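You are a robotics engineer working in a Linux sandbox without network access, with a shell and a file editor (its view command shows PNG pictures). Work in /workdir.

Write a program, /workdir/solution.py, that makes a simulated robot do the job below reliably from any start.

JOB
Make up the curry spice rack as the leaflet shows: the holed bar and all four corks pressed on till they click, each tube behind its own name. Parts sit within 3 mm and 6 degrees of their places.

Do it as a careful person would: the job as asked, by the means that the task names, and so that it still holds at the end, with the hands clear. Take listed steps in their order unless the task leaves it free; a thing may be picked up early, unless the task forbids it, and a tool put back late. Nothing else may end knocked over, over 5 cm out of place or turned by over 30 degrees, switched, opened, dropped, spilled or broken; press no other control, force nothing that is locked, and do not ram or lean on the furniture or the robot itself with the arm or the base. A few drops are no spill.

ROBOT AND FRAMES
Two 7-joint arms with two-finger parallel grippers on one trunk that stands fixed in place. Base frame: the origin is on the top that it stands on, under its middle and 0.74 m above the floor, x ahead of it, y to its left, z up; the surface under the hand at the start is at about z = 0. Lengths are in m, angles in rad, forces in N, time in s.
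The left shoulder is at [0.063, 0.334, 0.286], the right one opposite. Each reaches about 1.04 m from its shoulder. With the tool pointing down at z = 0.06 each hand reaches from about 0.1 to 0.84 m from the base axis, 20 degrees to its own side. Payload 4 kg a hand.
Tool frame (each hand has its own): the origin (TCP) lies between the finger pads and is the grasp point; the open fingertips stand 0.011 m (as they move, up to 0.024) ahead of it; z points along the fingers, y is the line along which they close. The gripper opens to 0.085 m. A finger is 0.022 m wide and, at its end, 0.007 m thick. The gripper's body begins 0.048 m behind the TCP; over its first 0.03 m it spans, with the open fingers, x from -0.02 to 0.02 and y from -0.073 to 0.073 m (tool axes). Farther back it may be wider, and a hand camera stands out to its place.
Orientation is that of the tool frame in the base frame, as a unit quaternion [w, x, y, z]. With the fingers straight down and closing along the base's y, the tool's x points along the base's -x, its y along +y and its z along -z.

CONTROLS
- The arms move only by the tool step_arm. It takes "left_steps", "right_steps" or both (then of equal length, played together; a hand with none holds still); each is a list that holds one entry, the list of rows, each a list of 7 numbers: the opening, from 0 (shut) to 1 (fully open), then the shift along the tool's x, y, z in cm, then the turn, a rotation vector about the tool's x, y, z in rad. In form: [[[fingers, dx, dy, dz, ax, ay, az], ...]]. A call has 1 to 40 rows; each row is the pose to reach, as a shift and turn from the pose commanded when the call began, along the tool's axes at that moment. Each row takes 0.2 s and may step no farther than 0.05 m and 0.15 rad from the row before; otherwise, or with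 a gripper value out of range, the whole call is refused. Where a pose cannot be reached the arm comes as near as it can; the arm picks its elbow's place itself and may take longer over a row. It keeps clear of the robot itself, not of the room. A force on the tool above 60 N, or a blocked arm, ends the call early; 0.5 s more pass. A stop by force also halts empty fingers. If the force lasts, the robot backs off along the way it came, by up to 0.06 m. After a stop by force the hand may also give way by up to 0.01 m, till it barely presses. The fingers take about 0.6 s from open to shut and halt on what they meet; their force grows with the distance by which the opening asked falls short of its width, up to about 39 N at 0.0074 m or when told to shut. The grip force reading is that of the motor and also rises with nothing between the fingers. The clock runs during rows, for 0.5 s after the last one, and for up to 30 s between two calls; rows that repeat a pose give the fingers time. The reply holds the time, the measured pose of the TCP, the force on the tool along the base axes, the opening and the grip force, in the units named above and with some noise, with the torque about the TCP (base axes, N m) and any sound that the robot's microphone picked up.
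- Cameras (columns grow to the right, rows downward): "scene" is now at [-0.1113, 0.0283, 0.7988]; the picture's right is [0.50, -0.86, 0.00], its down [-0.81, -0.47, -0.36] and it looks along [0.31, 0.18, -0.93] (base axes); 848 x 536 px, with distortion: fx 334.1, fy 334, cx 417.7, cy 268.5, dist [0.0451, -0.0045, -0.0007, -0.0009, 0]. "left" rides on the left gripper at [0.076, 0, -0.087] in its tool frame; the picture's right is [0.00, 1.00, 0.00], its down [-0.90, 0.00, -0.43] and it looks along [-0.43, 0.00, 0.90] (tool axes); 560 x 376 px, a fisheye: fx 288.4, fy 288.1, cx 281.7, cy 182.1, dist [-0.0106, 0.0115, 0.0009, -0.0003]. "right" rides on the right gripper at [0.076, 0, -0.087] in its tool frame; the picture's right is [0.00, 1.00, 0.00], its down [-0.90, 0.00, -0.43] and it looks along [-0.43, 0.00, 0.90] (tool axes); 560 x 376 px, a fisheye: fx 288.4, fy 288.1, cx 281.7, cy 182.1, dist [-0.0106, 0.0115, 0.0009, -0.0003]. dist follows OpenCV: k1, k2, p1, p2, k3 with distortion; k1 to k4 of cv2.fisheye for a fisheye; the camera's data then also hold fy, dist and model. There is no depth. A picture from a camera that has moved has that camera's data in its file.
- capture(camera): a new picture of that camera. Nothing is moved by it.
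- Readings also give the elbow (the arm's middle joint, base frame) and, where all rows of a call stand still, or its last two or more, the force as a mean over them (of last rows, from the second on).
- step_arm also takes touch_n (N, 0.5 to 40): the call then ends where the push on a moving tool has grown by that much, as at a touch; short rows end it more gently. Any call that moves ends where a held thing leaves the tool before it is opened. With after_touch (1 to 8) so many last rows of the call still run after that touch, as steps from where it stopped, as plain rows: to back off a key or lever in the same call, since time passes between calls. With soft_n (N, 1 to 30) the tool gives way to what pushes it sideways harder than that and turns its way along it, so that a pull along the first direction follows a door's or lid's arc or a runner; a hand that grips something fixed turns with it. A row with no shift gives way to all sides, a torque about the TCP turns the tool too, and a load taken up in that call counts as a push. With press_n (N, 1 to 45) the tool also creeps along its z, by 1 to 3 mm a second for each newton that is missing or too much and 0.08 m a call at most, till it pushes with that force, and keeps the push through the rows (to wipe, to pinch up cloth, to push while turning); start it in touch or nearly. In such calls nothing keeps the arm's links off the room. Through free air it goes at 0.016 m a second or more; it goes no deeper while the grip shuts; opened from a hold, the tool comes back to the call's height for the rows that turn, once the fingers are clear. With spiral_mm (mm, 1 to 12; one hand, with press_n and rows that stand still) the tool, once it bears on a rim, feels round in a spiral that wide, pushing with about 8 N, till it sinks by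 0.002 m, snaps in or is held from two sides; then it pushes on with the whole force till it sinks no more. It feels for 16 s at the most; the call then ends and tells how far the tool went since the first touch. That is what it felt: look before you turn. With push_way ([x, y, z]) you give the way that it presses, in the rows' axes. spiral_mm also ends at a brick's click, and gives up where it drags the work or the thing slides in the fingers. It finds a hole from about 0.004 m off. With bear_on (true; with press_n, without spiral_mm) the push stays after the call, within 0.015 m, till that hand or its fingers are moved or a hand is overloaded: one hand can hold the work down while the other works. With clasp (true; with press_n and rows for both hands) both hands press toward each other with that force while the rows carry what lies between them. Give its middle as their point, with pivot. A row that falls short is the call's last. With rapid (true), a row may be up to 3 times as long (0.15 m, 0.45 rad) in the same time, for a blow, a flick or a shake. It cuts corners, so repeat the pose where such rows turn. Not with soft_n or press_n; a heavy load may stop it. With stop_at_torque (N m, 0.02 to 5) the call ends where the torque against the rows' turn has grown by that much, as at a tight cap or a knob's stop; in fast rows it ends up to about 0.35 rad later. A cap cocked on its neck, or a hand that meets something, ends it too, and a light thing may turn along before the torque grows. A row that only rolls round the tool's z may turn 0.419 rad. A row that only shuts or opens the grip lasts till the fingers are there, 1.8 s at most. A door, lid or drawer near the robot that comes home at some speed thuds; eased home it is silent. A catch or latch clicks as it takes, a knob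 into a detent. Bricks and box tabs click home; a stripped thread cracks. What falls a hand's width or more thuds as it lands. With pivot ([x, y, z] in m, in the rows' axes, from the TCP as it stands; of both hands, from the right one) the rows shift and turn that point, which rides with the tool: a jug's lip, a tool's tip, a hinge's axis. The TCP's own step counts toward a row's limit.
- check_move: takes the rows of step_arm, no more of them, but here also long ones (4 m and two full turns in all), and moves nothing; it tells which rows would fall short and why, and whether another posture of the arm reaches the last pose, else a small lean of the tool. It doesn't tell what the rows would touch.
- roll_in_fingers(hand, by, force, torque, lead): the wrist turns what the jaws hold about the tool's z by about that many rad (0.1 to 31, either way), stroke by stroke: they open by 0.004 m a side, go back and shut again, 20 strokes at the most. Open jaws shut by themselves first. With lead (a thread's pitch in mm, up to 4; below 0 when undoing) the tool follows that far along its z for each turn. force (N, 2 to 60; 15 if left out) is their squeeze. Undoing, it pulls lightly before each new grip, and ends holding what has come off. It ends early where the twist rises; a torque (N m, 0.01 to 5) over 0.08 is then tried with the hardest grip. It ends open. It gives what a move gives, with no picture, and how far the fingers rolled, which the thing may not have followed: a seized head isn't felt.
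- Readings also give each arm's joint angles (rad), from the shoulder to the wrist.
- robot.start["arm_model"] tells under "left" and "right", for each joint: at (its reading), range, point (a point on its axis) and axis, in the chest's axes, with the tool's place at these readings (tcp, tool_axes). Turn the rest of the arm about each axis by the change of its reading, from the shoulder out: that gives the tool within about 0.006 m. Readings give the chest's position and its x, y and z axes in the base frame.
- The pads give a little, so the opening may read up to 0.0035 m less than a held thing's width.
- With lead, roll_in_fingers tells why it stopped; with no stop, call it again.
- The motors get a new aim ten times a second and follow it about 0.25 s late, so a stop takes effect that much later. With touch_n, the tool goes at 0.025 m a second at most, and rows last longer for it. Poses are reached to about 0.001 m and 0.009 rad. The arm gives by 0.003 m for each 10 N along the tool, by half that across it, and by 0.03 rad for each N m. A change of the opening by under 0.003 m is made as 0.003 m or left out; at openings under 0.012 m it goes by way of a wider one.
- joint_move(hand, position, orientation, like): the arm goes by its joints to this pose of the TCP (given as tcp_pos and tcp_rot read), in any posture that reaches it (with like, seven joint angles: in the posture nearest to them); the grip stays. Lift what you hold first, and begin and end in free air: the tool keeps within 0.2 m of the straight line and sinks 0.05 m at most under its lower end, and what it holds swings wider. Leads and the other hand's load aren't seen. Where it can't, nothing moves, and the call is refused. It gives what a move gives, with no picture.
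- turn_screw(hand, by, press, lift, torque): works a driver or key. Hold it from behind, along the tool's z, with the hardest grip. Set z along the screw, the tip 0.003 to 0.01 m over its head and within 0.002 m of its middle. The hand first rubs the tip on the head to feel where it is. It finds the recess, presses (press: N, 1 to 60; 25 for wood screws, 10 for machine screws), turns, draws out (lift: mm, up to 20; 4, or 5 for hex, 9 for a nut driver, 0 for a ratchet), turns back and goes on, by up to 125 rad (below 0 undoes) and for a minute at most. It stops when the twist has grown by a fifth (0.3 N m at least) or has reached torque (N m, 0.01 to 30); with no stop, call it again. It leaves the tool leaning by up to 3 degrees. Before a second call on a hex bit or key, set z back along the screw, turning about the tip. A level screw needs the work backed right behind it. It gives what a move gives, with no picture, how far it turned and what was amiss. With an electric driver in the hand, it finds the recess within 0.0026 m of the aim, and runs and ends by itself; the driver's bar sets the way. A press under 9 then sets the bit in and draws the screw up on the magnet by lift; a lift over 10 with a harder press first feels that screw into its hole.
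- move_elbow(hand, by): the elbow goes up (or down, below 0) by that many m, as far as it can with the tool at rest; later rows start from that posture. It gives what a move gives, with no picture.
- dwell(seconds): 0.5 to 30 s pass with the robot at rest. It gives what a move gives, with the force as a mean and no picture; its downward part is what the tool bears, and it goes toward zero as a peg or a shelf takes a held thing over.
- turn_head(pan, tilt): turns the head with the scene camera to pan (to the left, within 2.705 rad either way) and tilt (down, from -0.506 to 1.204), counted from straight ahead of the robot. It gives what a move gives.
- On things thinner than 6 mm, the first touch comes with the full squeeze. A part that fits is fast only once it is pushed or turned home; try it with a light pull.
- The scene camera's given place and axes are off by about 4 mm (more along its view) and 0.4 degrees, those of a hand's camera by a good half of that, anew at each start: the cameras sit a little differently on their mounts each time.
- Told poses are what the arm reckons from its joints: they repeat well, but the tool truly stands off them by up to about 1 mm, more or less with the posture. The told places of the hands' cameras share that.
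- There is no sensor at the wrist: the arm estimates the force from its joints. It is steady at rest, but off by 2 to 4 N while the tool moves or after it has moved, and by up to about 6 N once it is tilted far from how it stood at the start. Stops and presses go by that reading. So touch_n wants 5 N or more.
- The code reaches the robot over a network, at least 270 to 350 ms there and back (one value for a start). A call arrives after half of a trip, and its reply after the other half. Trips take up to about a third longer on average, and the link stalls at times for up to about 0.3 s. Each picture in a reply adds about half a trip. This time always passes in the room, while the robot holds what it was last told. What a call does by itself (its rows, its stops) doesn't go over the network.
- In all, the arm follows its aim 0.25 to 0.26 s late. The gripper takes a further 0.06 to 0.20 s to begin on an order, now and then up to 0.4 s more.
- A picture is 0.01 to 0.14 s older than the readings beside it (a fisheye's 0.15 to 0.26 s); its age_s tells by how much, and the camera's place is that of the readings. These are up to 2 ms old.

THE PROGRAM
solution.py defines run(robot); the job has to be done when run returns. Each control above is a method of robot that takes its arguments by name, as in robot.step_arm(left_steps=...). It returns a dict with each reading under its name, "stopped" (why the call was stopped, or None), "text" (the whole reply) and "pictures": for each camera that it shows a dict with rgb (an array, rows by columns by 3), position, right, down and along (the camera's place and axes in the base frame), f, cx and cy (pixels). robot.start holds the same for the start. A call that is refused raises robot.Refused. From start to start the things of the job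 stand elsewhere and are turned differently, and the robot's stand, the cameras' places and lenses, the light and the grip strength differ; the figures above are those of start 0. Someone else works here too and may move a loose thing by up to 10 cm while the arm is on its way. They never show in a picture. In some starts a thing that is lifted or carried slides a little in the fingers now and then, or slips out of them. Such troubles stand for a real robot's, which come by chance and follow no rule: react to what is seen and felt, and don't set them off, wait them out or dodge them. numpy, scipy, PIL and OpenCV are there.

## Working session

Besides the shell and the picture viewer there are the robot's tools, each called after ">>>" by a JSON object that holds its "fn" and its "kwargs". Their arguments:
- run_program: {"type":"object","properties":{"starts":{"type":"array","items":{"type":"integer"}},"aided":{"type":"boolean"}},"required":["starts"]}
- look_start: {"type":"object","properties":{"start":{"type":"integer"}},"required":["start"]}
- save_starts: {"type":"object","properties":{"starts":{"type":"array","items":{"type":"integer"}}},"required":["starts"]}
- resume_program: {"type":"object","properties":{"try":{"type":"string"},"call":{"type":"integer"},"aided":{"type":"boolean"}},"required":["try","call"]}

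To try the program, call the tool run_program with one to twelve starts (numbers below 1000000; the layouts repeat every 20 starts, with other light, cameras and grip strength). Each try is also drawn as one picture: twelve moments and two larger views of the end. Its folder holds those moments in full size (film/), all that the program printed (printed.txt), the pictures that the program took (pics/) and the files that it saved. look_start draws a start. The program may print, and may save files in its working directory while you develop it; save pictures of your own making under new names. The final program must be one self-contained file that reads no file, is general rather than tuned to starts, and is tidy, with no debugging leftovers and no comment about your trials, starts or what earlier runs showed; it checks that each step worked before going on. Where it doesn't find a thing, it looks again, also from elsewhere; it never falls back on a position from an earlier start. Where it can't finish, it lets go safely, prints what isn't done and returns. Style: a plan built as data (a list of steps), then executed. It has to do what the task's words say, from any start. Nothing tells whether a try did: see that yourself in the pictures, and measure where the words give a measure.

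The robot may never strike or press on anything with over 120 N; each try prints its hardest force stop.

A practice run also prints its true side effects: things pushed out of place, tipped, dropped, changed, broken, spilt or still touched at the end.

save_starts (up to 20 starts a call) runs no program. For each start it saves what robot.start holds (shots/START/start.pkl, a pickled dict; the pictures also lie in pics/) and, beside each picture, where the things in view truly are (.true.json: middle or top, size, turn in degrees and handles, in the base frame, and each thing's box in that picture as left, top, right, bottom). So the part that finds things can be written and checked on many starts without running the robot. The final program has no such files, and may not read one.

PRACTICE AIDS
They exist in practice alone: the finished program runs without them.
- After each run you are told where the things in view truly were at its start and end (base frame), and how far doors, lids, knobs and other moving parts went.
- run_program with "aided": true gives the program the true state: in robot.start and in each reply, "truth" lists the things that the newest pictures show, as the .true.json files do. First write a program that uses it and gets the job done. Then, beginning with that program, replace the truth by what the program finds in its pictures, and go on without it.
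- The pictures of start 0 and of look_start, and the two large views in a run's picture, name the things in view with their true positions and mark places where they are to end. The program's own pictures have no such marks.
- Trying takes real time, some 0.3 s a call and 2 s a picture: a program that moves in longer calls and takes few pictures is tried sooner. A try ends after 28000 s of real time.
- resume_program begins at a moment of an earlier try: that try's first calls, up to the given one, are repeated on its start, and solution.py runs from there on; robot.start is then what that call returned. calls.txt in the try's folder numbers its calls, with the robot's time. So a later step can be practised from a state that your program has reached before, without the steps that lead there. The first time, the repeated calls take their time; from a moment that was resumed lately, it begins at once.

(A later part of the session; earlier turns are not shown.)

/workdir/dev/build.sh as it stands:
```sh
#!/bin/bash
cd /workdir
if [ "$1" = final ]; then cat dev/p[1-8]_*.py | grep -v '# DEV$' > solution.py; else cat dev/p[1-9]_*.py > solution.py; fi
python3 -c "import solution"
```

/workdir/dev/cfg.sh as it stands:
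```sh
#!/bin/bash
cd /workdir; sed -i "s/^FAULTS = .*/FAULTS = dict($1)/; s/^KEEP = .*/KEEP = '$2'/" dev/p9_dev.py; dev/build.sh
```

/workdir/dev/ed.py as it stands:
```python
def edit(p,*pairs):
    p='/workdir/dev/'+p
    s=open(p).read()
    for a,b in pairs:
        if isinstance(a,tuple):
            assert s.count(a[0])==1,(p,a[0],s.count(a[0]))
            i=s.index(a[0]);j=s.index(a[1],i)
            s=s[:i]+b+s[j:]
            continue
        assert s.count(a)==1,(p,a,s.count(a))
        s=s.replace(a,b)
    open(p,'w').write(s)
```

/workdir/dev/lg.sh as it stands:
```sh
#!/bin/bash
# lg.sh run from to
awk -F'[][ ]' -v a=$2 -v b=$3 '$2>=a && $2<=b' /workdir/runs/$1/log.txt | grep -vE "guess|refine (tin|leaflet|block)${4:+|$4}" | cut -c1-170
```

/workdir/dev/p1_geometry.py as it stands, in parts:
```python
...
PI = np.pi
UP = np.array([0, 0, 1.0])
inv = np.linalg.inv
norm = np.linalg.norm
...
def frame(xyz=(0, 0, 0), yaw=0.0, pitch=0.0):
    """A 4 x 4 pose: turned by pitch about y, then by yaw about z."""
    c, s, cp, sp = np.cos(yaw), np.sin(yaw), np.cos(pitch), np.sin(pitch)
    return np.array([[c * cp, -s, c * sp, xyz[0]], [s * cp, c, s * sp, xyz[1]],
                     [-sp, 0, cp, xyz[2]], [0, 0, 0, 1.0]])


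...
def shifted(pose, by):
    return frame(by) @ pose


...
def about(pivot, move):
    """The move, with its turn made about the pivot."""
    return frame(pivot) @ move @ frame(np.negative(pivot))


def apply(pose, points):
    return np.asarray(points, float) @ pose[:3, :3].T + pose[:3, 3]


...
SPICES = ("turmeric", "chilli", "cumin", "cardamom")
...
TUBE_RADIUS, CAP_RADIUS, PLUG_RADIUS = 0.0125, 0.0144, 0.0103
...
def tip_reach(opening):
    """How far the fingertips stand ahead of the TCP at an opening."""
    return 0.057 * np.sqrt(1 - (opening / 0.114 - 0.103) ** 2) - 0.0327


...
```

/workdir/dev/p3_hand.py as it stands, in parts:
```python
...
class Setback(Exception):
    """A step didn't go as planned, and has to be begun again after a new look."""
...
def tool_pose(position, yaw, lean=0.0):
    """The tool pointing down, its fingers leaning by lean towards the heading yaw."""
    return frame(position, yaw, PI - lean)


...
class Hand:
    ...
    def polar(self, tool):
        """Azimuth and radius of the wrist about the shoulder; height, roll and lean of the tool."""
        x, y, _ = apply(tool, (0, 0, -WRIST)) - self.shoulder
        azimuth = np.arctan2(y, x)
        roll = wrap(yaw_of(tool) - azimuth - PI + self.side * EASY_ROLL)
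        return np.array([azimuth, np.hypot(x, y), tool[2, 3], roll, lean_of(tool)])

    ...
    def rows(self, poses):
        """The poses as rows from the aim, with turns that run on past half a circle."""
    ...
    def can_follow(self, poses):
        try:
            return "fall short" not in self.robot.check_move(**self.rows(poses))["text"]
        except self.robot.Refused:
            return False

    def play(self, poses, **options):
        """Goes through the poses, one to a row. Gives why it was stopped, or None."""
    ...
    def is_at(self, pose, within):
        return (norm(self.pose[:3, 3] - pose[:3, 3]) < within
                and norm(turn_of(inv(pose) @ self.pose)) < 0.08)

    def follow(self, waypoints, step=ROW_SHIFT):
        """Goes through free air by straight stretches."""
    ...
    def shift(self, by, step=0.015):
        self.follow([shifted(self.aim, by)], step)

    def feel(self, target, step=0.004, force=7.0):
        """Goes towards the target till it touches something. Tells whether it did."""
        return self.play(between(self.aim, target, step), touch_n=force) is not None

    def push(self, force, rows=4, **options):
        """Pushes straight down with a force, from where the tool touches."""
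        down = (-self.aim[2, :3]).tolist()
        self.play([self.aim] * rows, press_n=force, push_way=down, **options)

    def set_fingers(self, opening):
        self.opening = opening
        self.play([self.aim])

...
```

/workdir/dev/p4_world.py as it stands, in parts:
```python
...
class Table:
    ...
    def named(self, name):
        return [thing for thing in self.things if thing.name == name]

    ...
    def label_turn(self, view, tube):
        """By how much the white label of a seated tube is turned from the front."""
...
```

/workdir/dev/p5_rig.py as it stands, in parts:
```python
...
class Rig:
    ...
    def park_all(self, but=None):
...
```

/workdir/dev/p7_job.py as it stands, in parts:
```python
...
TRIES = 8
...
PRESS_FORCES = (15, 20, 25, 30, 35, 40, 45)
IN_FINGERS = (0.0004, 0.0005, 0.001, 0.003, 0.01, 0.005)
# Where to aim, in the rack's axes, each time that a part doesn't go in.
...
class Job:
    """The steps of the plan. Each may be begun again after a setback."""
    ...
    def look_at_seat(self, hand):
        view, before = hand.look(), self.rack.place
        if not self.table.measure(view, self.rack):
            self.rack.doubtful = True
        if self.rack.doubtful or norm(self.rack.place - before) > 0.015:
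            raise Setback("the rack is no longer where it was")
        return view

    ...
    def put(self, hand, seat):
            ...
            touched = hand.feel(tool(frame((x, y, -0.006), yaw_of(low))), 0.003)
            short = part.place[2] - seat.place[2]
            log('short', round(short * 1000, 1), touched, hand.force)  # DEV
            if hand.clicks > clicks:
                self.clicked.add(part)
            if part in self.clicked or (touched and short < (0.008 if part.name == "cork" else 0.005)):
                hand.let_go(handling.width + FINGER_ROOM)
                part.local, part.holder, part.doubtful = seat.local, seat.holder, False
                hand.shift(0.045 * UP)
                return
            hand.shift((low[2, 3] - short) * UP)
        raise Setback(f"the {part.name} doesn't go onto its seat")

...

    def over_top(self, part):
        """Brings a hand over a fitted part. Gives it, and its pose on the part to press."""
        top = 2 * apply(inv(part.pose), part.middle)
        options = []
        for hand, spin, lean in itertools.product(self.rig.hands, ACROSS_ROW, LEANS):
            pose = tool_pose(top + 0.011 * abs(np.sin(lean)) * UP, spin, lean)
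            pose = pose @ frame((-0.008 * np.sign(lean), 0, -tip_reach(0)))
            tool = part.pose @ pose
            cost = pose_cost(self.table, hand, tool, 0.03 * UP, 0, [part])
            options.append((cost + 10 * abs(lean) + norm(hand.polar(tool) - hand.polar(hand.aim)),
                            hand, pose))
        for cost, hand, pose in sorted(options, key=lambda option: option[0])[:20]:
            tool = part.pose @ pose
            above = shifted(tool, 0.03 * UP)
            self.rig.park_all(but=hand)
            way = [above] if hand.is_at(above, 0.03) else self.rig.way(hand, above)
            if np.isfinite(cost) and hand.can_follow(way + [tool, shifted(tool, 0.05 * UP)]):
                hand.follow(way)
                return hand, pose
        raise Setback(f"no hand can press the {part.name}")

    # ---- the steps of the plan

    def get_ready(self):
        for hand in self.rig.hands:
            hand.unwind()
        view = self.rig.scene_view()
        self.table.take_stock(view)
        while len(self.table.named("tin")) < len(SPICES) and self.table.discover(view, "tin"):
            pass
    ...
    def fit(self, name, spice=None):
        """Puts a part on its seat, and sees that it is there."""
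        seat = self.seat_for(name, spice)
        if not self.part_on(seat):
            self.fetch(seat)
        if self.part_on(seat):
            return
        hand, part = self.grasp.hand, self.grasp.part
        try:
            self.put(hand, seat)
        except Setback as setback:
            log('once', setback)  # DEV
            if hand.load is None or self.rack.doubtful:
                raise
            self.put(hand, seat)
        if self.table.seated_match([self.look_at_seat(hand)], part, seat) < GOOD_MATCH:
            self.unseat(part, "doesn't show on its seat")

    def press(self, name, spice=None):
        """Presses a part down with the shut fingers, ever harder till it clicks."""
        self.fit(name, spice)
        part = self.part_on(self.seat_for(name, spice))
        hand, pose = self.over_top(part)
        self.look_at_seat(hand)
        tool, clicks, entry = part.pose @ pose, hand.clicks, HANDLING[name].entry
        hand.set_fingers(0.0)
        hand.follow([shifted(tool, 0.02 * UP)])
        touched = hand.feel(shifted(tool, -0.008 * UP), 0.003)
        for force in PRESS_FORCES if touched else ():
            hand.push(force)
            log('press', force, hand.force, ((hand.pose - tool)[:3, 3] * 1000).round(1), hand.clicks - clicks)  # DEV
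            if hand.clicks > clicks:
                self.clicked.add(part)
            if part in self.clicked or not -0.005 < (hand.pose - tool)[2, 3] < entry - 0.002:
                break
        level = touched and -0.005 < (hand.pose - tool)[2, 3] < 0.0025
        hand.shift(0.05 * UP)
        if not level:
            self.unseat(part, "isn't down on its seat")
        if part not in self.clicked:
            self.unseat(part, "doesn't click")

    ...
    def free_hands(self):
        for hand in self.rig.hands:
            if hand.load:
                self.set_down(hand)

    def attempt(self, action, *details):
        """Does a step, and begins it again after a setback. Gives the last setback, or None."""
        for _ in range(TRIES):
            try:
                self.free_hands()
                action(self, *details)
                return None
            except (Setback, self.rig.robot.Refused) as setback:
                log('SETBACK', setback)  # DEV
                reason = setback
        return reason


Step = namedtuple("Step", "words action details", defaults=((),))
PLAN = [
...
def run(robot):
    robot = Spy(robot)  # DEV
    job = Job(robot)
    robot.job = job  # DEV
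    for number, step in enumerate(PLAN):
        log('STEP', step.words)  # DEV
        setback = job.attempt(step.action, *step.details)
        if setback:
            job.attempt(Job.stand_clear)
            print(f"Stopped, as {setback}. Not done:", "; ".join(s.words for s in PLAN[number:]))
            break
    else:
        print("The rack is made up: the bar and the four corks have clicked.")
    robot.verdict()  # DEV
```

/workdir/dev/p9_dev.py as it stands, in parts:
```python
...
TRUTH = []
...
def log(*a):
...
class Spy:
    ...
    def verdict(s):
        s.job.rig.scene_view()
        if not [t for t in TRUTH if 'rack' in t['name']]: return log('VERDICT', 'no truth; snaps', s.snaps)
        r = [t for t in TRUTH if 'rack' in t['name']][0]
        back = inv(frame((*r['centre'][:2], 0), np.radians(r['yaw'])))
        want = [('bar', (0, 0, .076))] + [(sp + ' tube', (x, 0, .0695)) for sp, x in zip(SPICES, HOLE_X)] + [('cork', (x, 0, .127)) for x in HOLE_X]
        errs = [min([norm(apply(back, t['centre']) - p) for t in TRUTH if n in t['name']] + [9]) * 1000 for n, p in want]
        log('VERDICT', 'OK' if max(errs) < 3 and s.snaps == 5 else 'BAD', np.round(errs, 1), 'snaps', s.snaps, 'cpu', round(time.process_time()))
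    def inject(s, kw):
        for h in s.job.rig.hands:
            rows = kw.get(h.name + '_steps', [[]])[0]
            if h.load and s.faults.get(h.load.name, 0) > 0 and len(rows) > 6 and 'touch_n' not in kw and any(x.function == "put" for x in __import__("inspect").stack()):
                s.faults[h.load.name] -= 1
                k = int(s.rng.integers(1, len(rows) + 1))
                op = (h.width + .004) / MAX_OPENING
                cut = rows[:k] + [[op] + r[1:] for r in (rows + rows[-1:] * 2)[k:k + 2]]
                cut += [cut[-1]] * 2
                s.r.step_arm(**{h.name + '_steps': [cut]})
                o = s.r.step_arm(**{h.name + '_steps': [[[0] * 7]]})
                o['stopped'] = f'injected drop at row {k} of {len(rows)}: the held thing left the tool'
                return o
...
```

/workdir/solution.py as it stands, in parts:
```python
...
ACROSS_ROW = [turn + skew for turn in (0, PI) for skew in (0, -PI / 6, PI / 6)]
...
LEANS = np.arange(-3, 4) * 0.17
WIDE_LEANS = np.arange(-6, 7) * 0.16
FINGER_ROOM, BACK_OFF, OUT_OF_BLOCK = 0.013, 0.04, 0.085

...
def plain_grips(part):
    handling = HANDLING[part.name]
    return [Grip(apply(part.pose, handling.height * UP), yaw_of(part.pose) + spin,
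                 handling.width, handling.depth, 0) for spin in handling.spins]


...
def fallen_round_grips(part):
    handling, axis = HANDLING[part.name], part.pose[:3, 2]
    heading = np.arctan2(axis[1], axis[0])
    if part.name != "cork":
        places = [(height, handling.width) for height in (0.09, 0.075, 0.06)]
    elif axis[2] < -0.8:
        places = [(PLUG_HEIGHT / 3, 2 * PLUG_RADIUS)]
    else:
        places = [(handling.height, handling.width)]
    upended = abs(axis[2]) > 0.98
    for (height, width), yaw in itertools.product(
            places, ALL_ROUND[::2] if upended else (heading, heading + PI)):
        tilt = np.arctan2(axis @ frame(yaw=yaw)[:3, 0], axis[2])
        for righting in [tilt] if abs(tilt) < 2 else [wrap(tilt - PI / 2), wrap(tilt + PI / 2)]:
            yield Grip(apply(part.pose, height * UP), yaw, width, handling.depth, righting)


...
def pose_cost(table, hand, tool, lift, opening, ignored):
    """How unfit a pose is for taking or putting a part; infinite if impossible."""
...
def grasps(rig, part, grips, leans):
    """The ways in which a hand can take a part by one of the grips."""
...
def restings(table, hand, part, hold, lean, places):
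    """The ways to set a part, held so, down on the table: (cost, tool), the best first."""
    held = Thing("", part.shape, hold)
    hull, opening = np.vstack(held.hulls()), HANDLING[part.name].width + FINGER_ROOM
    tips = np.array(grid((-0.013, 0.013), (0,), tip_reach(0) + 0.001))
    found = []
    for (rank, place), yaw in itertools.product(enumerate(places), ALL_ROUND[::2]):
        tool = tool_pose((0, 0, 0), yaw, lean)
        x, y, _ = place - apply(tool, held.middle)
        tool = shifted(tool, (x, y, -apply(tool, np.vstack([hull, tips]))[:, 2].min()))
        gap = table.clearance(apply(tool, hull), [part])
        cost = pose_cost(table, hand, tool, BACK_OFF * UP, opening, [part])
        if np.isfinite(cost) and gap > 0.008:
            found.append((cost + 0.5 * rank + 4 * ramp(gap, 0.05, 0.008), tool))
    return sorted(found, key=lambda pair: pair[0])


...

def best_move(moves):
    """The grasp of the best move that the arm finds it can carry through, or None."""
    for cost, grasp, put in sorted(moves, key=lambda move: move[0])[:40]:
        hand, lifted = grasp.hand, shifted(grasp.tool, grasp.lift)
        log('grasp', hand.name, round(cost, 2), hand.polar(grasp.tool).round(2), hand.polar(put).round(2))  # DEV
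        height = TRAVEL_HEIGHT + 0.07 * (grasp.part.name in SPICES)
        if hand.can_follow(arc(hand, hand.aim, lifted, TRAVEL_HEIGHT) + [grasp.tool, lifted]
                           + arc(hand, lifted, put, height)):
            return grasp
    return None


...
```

```bash
cd /workdir && grep -A2 CHECK runs/016_start21/log.txt | head -3 | cut -c1-300; cat > /tmp/e.py <<'E'
import sys; sys.path.append('/workdir/dev')
from ed import edit
edit('p6_grasp.py',
("for height in (0.09, 0.075, 0.06)]","for height in (0.09, 0.075, 0.06, 0.045)]"),
('''    """The ways to set a part, held so, down on the table: (cost, tool), the best first."""
''','''    """The ways to set a part, held so, down on the table: (cost, tool), the best first.

    A round part that has to lie is best laid across the arm's reach, to be stood up from there.
    """
'''),
("""        if np.isfinite(cost) and gap > 0.008:
""","""        outward = (place - hand.shoulder)[:2]
        cost += 6 * (part.name != "bar") * abs((tool @ hold)[:2, 2] @ outward) / norm(outward)
        if np.isfinite(cost) and gap > 0.008:
"""),
("def best_move(moves):",'''def pressings(rig, part):
    """The ways to set the shut fingers on top of a fitted part: (cost, hand, tool)."""
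    top = 2 * apply(inv(part.pose), part.middle)
    for hand, spin, lean in itertools.product(rig.hands, ACROSS_ROW, LEANS):
        tips = part.pose @ tool_pose(top + 0.011 * abs(np.sin(lean)) * UP, spin, lean)
        tool = tips @ frame((-0.008 * np.sign(lean), 0, -tip_reach(0)))
        yield pose_cost(rig.table, hand, tool, 0.03 * UP, 0, [part]) + 10 * abs(lean), hand, tool


def widest_swing(table, hand, tube, tool):
    """How far either way from a pose a hand can turn about a seated tube."""
    def is_free(turn):
        pose = about(tube.place, frame(yaw=turn)) @ tool
        return pose_cost(table, hand, pose, OVER_SEAT * UP, 2 * TUBE_RADIUS + FINGER_ROOM,
                         [tube, tube.holder]) < np.inf

    return next((swing for swing in (0.5, 0.25, 0.1) if is_free(swing) and is_free(-swing)), 0)


def turnings(rig, tube):
    """The ways to take a seated tube to turn it: (cost, hand, tool)."""
    for grasp in grasps(rig, tube, plain_grips(tube), LEANS):
        swing = widest_swing(rig.table, grasp.hand, tube, grasp.tool)
        if swing:
            yield grasp.cost - swing, grasp.hand, grasp.tool


def best_move(moves):'''),
("    for cost, grasp, put in sorted(moves","    for _, grasp, put in sorted(moves"),
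("round(cost, 2), hand.polar(grasp.tool)","round(_, 2), hand.polar(grasp.tool)"),
("FINGER_ROOM, BACK_OFF, OUT_OF_BLOCK = 0.013, 0.04, 0.085","FINGER_ROOM, BACK_OFF, OVER_SEAT, OUT_OF_BLOCK = 0.013, 0.04, 0.045, 0.085"))
edit('p3_hand.py',
("def push(self, force, rows=4, **options):","def push(self, force):"),
("self.play([self.aim] * rows, press_n=force, push_way=down, **options)","self.play([self.aim] * 4, press_n=force, push_way=down)"))
edit('p7_job.py',
("hand.shift(0.045 * UP)","hand.shift(OVER_SEAT * UP)"),
("IN_FINGERS = (","LABEL_SLACK = np.radians(2.6)\nIN_FINGERS = ("),
(("    def over_top(self, part):","    # ---- the steps of the plan"),'''    def hover(self, part, options, height):
        """Brings a hand over a fitted part. Gives it, and its pose on the part."""
        def effort(option):
            cost, hand, tool = option
            return cost + norm(hand.polar(tool) - hand.polar(hand.aim))

        for cost, hand, tool in sorted(options, key=effort)[:20]:
            above = shifted(tool, height * UP)
            self.rig.park_all(but=hand)
            way = [above] if hand.is_at(above, 0.03) else self.rig.way(hand, above)
            if np.isfinite(cost) and hand.can_follow(way + [tool, shifted(tool, 0.05 * UP)]):
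                hand.follow(way)
                return hand, inv(part.pose) @ tool
        raise Setback(f"no hand can get at the {part.name}")

'''),
("hand, pose = self.over_top(part)","hand, pose = self.hover(part, pressings(self.rig, part), 0.03)"),
("""        except Setback as setback:
            log('once', setback)  # DEV
""","""        except Setback:
            log('once', __import__('sys').exc_info()[1])  # DEV
"""),
("    def press(self, name, spice=None):",'''    def face_label(self, spice):
        """Turns a seated tube, stroke by stroke, till its label faces the front."""
        self.fit("tube", spice)
        tube, opening = self.table.named(spice)[0], 2 * TUBE_RADIUS + FINGER_ROOM
        hand, pose = self.hover(tube, turnings(self.rig, tube), OVER_SEAT)

        def tool(turn, height=0.0):
            return tube.pose @ frame(height * UP, turn) @ pose

        swing = widest_swing(self.table, hand, tube, tool(0))
        for _ in range(int(PI / (2 * swing)) + 3):
            turn = self.table.label_turn(self.look_at_seat(hand), tube)
            log('label', tube, np.degrees(turn), tube.local, swing)  # DEV
            if abs(turn) < LABEL_SLACK:
                return
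            half, hand.opening = np.clip(turn / 2, -swing, swing), opening
            hand.follow([tool(half, OVER_SEAT)])
            if hand.feel(tool(half), force=8.0) and not hand.is_at(tool(half), 0.003):
                hand.follow([tool(half, OVER_SEAT)])
                break
            hand.set_fingers(0.0)
            hand.follow([tool(-half)])
            hand.set_fingers(opening)
            hand.follow([tool(-half, OVER_SEAT), tool(0, OVER_SEAT)], 0.015)
        raise Setback(f"the {spice} tube doesn't turn as it should")

    def press(self, name, spice=None):'''),
(("    def attempt(self, action, *details):","Step = namedtuple"),'''    def attempt(self, step):
        """Does a step, and begins it again after a setback. Gives the last setback, or None."""
        for _ in range(TRIES if step.vital else 2):
            try:
                self.free_hands()
                step.action(self, *step.details)
                return None
            except (Setback, self.rig.robot.Refused) as setback:
                log('SETBACK', setback)  # DEV
                reason = setback
        return reason


'''),
(("Step = namedtuple","    robot.verdict()"),'''# The steps after a vital one depend on it.
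Step = namedtuple("Step", "words action details vital", defaults=((), True))
PLAN = [
    Step("find the things", Job.get_ready),
    *[Step(f"calibrate the {camera} camera", Job.calibrate, (camera,))
      for camera in ("left", "right", "scene")],
    Step("put the bar on the posts", Job.fit, ("bar",)),
    Step("press the bar on", Job.press, ("bar",)),
    *[step for spice in SPICES for step in (
        Step(f"put the {spice} tube behind its name", Job.fit, ("tube", spice)),
        Step(f"turn the {spice} label to the front", Job.face_label, (spice,), vital=False))],
    *[step for spice in SPICES for step in (
        Step(f"put a cork on the {spice} tube", Job.fit, ("cork", spice)),
        Step(f"press the {spice} tube's cork on", Job.press, ("cork", spice)))],
    Step("take the hands clear", Job.stand_clear)]


def run(robot):
    robot = Spy(robot)  # DEV
    job = Job(robot)
    robot.job = job  # DEV
    for number, step in enumerate(PLAN):
        log('STEP', step.words)  # DEV
        setback = job.attempt(step)
        if setback:
            print(f"Could not {step.words}: {setback}.")
        if setback and step.vital:
            job.attempt(PLAN[-1])
            print("Not done:", "; ".join(left.words for left in PLAN[number:-1]))
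            break
    else:
        print("The rack is made up: the bar and the four corks have clicked.")
'''))
edit('p9_dev.py',("        log('VERDICT', 'OK' if max(errs) < 3 and s.snaps == 5 else 'BAD', np.round(errs, 1),",
"""        yaws = [round((t['yaw'] - r['yaw'] + 180) % 360 - 180) for t in TRUTH if 'tube' in t['name']]
        log('VERDICT', 'OK' if max(errs) < 3 and s.snaps == 5 else 'BAD', np.round(errs, 1), yaws,"""))
E
python3 /tmp/e.py; dev/cfg.sh "" ""
```

```text
[199 455s] CHECK left hand would fall short: row 12, 13, 14, 15, 16, 17 (row 12: joint 6 at its end (1 is at the shoulder); short by 0.016 m and 0.035 rad; another posture of the arm reaches the last pose)
[199 455s] grasp left 7.65 [-1.39  0.68  0.03  0.22  0.64] [-0.74  0.47  0.09 -1.48 -0.93]
[200 455s] CHECK left hand would fall short: row 12, 14, 16, 17 (row 12: joint 6 at its end (1 is at the shoulder); short by 0.068 m and 0.14 rad; another posture of the arm reaches the last pose)
```

>>> {"fn": "run_program", "kwargs": {"starts": [0,1,25,26,8,27], "aided": true}}

```text
start 0: the program ran to its end; ended at 704 s after 347 calls; force stops 0; side effects: none; picture: runs/017_start0/film.png
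truly, at the start (base frame, m): spice rack middle [0.104, 0.158, 0.04], turned -80.0 degrees; turmeric tube middle [0.156, -0.136, 0.063], turned -116.0 degrees; chilli tube middle [0.203, -0.043, 0.063], turned -116.0 degrees; cumin tube middle [0.133, -0.183, 0.063], turned -116.0 degrees; cardamom tube middle [0.18, -0.09, 0.063], turned -116.0 degrees; holed bar middle [0.241, 0.369, 0.006], turned 168.0 degrees; cork stopper middle [0.197, 0.167, 0.013], turned -166.0 degrees; cork stopper middle [0.288, 0.159, 0.013], turned -63.0 degrees; cork stopper middle [0.204, 0.074, 0.013], turned -134.0 degrees; cork stopper middle [0.286, 0.235, 0.013], turned -91.0 degrees; chilli storage tin middle [0.504, 0.53, 0.06], turned -94.0 degrees; leaflet middle [0.475, 0.104, 0.133], turned -87.0 degrees; turmeric storage tin middle [0.513, 0.65, 0.06], turned -85.0 degrees; cumin storage tin middle [0.501, -0.23, 0.06], turned -96.0 degrees; filling block middle [0.168, -0.113, 0.015], turned -116.0 degrees
truly, at the end (base frame, m): spice rack middle [0.105, 0.158, 0.04], turned -80.0 degrees; turmeric tube middle [0.095, 0.213, 0.07], turned -80.0 degrees; chilli tube middle [0.102, 0.176, 0.07], turned -79.0 degrees; cumin tube middle [0.109, 0.139, 0.07], turned -81.0 degrees; cardamom tube middle [0.115, 0.101, 0.07], turned -80.0 degrees; holed bar middle [0.105, 0.158, 0.076], turned 100.0 degrees; cork stopper middle [0.109, 0.139, 0.127], turned -95.0 degrees; cork stopper middle [0.095, 0.213, 0.127], turned -83.0 degrees; cork stopper middle [0.115, 0.101, 0.127], turned 176.0 degrees; cork stopper middle [0.102, 0.176, 0.127], turned -125.0 degrees
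The rack is made up: the bar and the four corks have clicked.
347 VERDICT OK [0.  1.2 0.9 0.9 1.  1.1 0.8 0.8 0.9] [0, 1, -1, 0] snaps 5 cpu 37

start 1: the program ran to its end; ended at 795 s after 385 calls; force stops 0; side effects: none; picture: runs/017_start1/film.png
truly, at the start (base frame, m): spice rack middle [0.252, 0.053, 0.04], turned 140.0 degrees; turmeric tube middle [0.359, -0.207, 0.063], turned -100.0 degrees; chilli tube middle [0.377, -0.104, 0.063], turned -100.0 degrees; cumin tube middle [0.35, -0.258, 0.063], turned -100.0 degrees; cardamom tube middle [0.368, -0.156, 0.063], turned -100.0 degrees; holed bar middle [0.406, 0.207, 0.006], turned 91.0 degrees; cork stopper middle [0.174, 0.258, 0.013], turned 113.0 degrees; cork stopper middle [0.287, 0.306, 0.013], turned -124.0 degrees; cork stopper middle [0.294, 0.181, 0.013], turned -157.0 degrees; cork stopper middle [0.314, 0.416, 0.013], turned -157.0 degrees; filling block middle [0.363, -0.181, 0.015], turned -100.0 degrees; leaflet middle [0.592, 0.051, 0.133], turned -84.0 degrees; cumin storage tin middle [0.651, -0.28, 0.06], turned -96.0 degrees; chilli storage tin middle [0.654, 0.48, 0.06], turned -94.0 degrees; cardamom storage tin middle [0.652, -0.4, 0.06], turned -96.0 degrees; turmeric storage tin middle [0.663, 0.6, 0.06], turned -85.0 degrees
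truly, at the end (base frame, m): spice rack middle [0.252, 0.053, 0.04], turned 140.0 degrees; turmeric tube middle [0.295, 0.016, 0.07], turned 140.0 degrees; chilli tube middle [0.266, 0.041, 0.07], turned 137.0 degrees; cumin tube middle [0.237, 0.065, 0.07], turned 138.0 degrees; cardamom tube middle [0.208, 0.09, 0.07], turned 140.0 degrees; holed bar middle [0.252, 0.053, 0.076], turned 140.0 degrees; cork stopper middle [0.237, 0.065, 0.127], turned -122.0 degrees; cork stopper middle [0.266, 0.041, 0.127], turned -134.0 degrees; cork stopper middle [0.295, 0.016, 0.127], turned -168.0 degrees; cork stopper middle [0.208, 0.09, 0.127], turned -5.0 degrees
235 SETBACK the cork slipped out of the fingers
238 DROPPED cork [([0.368, 0.289, 0.014], 82)]
The rack is made up: the bar and the four corks have clicked.
385 VERDICT OK [0.  0.9 0.8 0.7 0.7 0.8 0.6 0.5 0.5] [0, -3, -2, 0] snaps 5 cpu 59

start 25: the program ran to its end; ended at 615 s after 323 calls; force stops 0; side effects: none; picture: runs/017_start25/film.png
truly, at the start (base frame, m): spice rack middle [0.354, 0.029, 0.04], turned -47.0 degrees; turmeric tube middle [0.237, -0.253, 0.063], turned -125.0 degrees; chilli tube middle [0.297, -0.168, 0.063], turned -125.0 degrees; cumin tube middle [0.208, -0.296, 0.063], turned -125.0 degrees; cardamom tube middle [0.267, -0.21, 0.063], turned -125.0 degrees; holed bar middle [0.403, 0.256, 0.006], turned -87.0 degrees; cork stopper middle [0.177, 0.048, 0.013], turned -97.0 degrees; cork stopper middle [0.317, 0.205, 0.013], turned -15.0 degrees; cork stopper middle [0.462, 0.234, 0.013], turned -82.0 degrees; cork stopper middle [0.466, 0.16, 0.013], turned 175.0 degrees; cumin storage tin middle [0.651, -0.33, 0.06], turned -96.0 degrees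; leaflet middle [0.61, 0.019, 0.133], turned -90.0 degrees; cardamom storage tin middle [0.652, -0.45, 0.06], turned -96.0 degrees; filling block middle [0.252, -0.232, 0.015], turned -125.0 degrees; chilli storage tin middle [0.654, 0.43, 0.06], turned -94.0 degrees
truly, at the end (base frame, m): spice rack middle [0.354, 0.029, 0.04], turned -46.0 degrees; turmeric tube middle [0.314, 0.069, 0.07], turned -46.0 degrees; chilli tube middle [0.341, 0.043, 0.07], turned -46.0 degrees; cumin tube middle [0.367, 0.015, 0.07], turned -45.0 degrees; cardamom tube middle [0.394, -0.012, 0.07], turned -46.0 degrees; holed bar middle [0.354, 0.029, 0.076], turned -46.0 degrees; cork stopper middle [0.314, 0.069, 0.127], turned -60.0 degrees; cork stopper middle [0.394, -0.012, 0.127], turned -3.0 degrees; cork stopper middle [0.367, 0.015, 0.127], turned -84.0 degrees; cork stopper middle [0.341, 0.043, 0.127], turned 176.0 degrees
The rack is made up: the bar and the four corks have clicked.
323 VERDICT OK [0.  1.2 0.6 0.6 0.6 1.1 0.4 0.4 0.4] [0, 0, 1, 0] snaps 5 cpu 43

start 26: the program ran to its end; ended at 621 s after 313 calls; force stops 0; side effects: none; picture: runs/017_start26/film.png
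truly, at the start (base frame, m): spice rack middle [0.342, 0.0, 0.04], turned 37.0 degrees; turmeric tube middle [0.274, -0.266, 0.063], turned -127.0 degrees; chilli tube middle [0.337, -0.183, 0.063], turned -127.0 degrees; cumin tube middle [0.242, -0.307, 0.063], turned -127.0 degrees; cardamom tube middle [0.305, -0.224, 0.063], turned -127.0 degrees; holed bar middle [0.372, 0.252, 0.006], turned -87.0 degrees; cork stopper middle [0.179, 0.154, 0.013], turned 77.0 degrees; cork stopper middle [0.304, 0.201, 0.013], turned 51.0 degrees; cork stopper middle [0.17, 0.214, 0.013], turned -59.0 degrees; cork stopper middle [0.199, 0.082, 0.013], turned -82.0 degrees; filling block middle [0.29, -0.245, 0.015], turned -127.0 degrees; leaflet middle [0.597, 0.023, 0.133], turned -84.0 degrees; cumin storage tin middle [0.651, -0.38, 0.06], turned -96.0 degrees; chilli storage tin middle [0.654, 0.38, 0.06], turned -94.0 degrees
truly, at the end (base frame, m): spice rack middle [0.343, 0.001, 0.04], turned 36.0 degrees; turmeric tube middle [0.298, -0.032, 0.07], turned 37.0 degrees; chilli tube middle [0.329, -0.01, 0.07], turned 36.0 degrees; cumin tube middle [0.359, 0.012, 0.07], turned 36.0 degrees; cardamom tube middle [0.39, 0.035, 0.07], turned 36.0 degrees; holed bar middle [0.343, 0.001, 0.076], turned -144.0 degrees; cork stopper middle [0.329, -0.01, 0.127], turned 39.0 degrees; cork stopper middle [0.359, 0.012, 0.127], turned 28.0 degrees; cork stopper middle [0.39, 0.035, 0.127], turned -98.0 degrees; cork stopper middle [0.298, -0.032, 0.127], turned -104.0 degrees
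The rack is made up: the bar and the four corks have clicked.
313 VERDICT OK [0.  1.3 1.5 0.8 1.1 1.2 1.4 0.7 1. ] [1, 0, 0, 0] snaps 5 cpu 45

start 8: the program ran to its end; ended at 643 s after 321 calls; force stops 0; side effects: none; picture: runs/017_start8/film.png
truly, at the start (base frame, m): spice rack middle [0.234, 0.087, 0.04], turned -163.0 degrees; turmeric tube middle [0.414, -0.297, 0.063], turned -85.0 degrees; chilli tube middle [0.404, -0.193, 0.063], turned -85.0 degrees; cumin tube middle [0.419, -0.349, 0.063], turned -85.0 degrees; cardamom tube middle [0.409, -0.245, 0.063], turned -85.0 degrees; holed bar middle [0.323, 0.269, 0.006], turned -96.0 degrees; cork stopper middle [0.093, 0.216, 0.013], turned -130.0 degrees; cork stopper middle [0.291, -0.03, 0.013], turned -100.0 degrees; cork stopper middle [0.326, -0.123, 0.013], turned 10.0 degrees; cork stopper middle [0.211, -0.072, 0.013], turned 112.0 degrees; leaflet middle [0.548, 0.101, 0.133], turned -91.0 degrees; filling block middle [0.411, -0.271, 0.015], turned -85.0 degrees; cumin storage tin middle [0.651, -0.38, 0.06], turned -96.0 degrees; cardamom storage tin middle [0.652, -0.5, 0.06], turned -96.0 degrees; chilli storage tin middle [0.654, 0.38, 0.06], turned -94.0 degrees
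truly, at the end (base frame, m): spice rack middle [0.236, 0.088, 0.04], turned -163.0 degrees; turmeric tube middle [0.29, 0.104, 0.07], turned -162.0 degrees; chilli tube middle [0.254, 0.093, 0.07], turned -165.0 degrees; cumin tube middle [0.218, 0.082, 0.07], turned -163.0 degrees; cardamom tube middle [0.181, 0.071, 0.07], turned -165.0 degrees; holed bar middle [0.236, 0.088, 0.076], turned -163.0 degrees; cork stopper middle [0.181, 0.071, 0.127], turned 1.0 degrees; cork stopper middle [0.218, 0.082, 0.127], turned -84.0 degrees; cork stopper middle [0.254, 0.093, 0.127], turned 27.0 degrees; cork stopper middle [0.29, 0.104, 0.127], turned 114.0 degrees
The rack is made up: the bar and the four corks have clicked.
321 VERDICT OK [0.  1.  0.8 0.7 0.8 0.8 0.6 0.5 0.6] [1, -2, 0, -2] snaps 5 cpu 41

start 27: the program ran to its end; ended at 692 s after 332 calls; force stops 0; side effects: none; picture: runs/017_start27/film.png
truly, at the start (base frame, m): spice rack middle [0.221, -0.012, 0.04], turned -82.0 degrees; turmeric tube middle [0.212, -0.35, 0.063], turned -117.0 degrees; chilli tube middle [0.259, -0.257, 0.063], turned -117.0 degrees; cumin tube middle [0.189, -0.396, 0.063], turned -117.0 degrees; cardamom tube middle [0.236, -0.303, 0.063], turned -117.0 degrees; holed bar middle [0.356, -0.076, 0.006], turned -62.0 degrees; cork stopper middle [0.041, 0.215, 0.013], turned -2.0 degrees; cork stopper middle [0.189, 0.161, 0.013], turned -132.0 degrees; cork stopper middle [0.29, 0.164, 0.013], turned 32.0 degrees; cork stopper middle [0.128, -0.006, 0.013], turned 171.0 degrees; leaflet middle [0.577, -0.143, 0.133], turned -93.0 degrees; cumin storage tin middle [0.601, -0.43, 0.06], turned -96.0 degrees; filling block middle [0.224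, -0.326, 0.015], turned -117.0 degrees; cardamom storage tin middle [0.602, -0.55, 0.06], turned -96.0 degrees; chilli storage tin middle [0.604, 0.33, 0.06], turned -94.0 degrees
truly, at the end (base frame, m): spice rack middle [0.221, -0.013, 0.04], turned -82.0 degrees; turmeric tube middle [0.212, 0.044, 0.07], turned -81.0 degrees; chilli tube middle [0.218, 0.006, 0.07], turned -82.0 degrees; cumin tube middle [0.224, -0.031, 0.07], turned -82.0 degrees; cardamom tube middle [0.229, -0.07, 0.07], turned -82.0 degrees; holed bar middle [0.221, -0.013, 0.076], turned -82.0 degrees; cork stopper middle [0.224, -0.031, 0.127], turned -127.0 degrees; cork stopper middle [0.218, 0.006, 0.127], turned -138.0 degrees; cork stopper middle [0.212, 0.044, 0.127], turned 40.0 degrees; cork stopper middle [0.229, -0.07, 0.127], turned -121.0 degrees
57 SETBACK the bar slipped out of the fingers
60 DROPPED bar [([0.357, -0.075, 0.006], 0)]
The rack is made up: the bar and the four corks have clicked.
332 VERDICT OK [0.  1.3 0.6 1.  0.7 1.2 0.4 0.9 0.6] [1, 0, 0, 0] snaps 5 cpu 49
```

```bash
cd /workdir && grep -E "label|SETBACK" runs/017_start0/log.txt runs/017_start25/log.txt| grep -v STEP | sed -E 's/.*start([0-9]+).*\[([0-9]+) .*label ([a-z]+) q=([-0-9.]+).*(yaw [-0-9.]+).* ([0-9.]+)$/\1 \2 \3 \4 \5 sw \6/'; dev/lg.sh 017_start1 226 240 "seek|refine" ; cat > /tmp/e.py <<'E'
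import sys; sys.path.append('/workdir/dev')
from ed import edit
edit('p9_dev.py',("and len(rows) > 6 and 'touch_n' not in kw","and s.rng.random() < (len(rows) * .2 + 2.5) / 12 and 'touch_n' not in kw and rows and rows[0][0] == 0"))
E
python3 /tmp/e.py; dev/cfg.sh "cork=4" ""
```

```text
0 106 turmeric 1.00 yaw 0.0 sw 0.25
0 132 chilli 0.00 yaw 0.1 sw 0.5
0 159 cumin -177.50 yaw -0.9 sw 0.5
0 166 cumin -45.50 yaw -57.7 sw 0.5
0 173 cumin -46.00 yaw 77.3 sw 0.5
0 180 cumin -30.50 yaw 31.3 sw 0.5
0 187 cumin -0.50 yaw 1.3 sw 0.5
0 212 cardamom 1.00 yaw 0.4 sw 0.5
25 100 turmeric 9.50 yaw -9.6 sw 0.5
25 107 turmeric 0.50 yaw -0.5 sw 0.5
25 133 chilli 1.00 yaw 0.1 sw 0.5
25 159 cumin 6.50 yaw -6.6 sw 0.5
25 166 cumin 1.50 yaw -0.6 sw 0.5
25 192 cardamom 0.00 yaw -0.6 sw 0.5
[234 467s] STOPPED stopped in row 8 (left hand): the held thing left the tool; the commanded pose is now the measured one
[234 467s] HEARD thud
[235 468s] once the cork slipped out of the fingers
[235 468s] SETBACK the cork slipped out of the fingers
[238 474s] DROPPED cork [([0.368, 0.289, 0.014], 82)]
```

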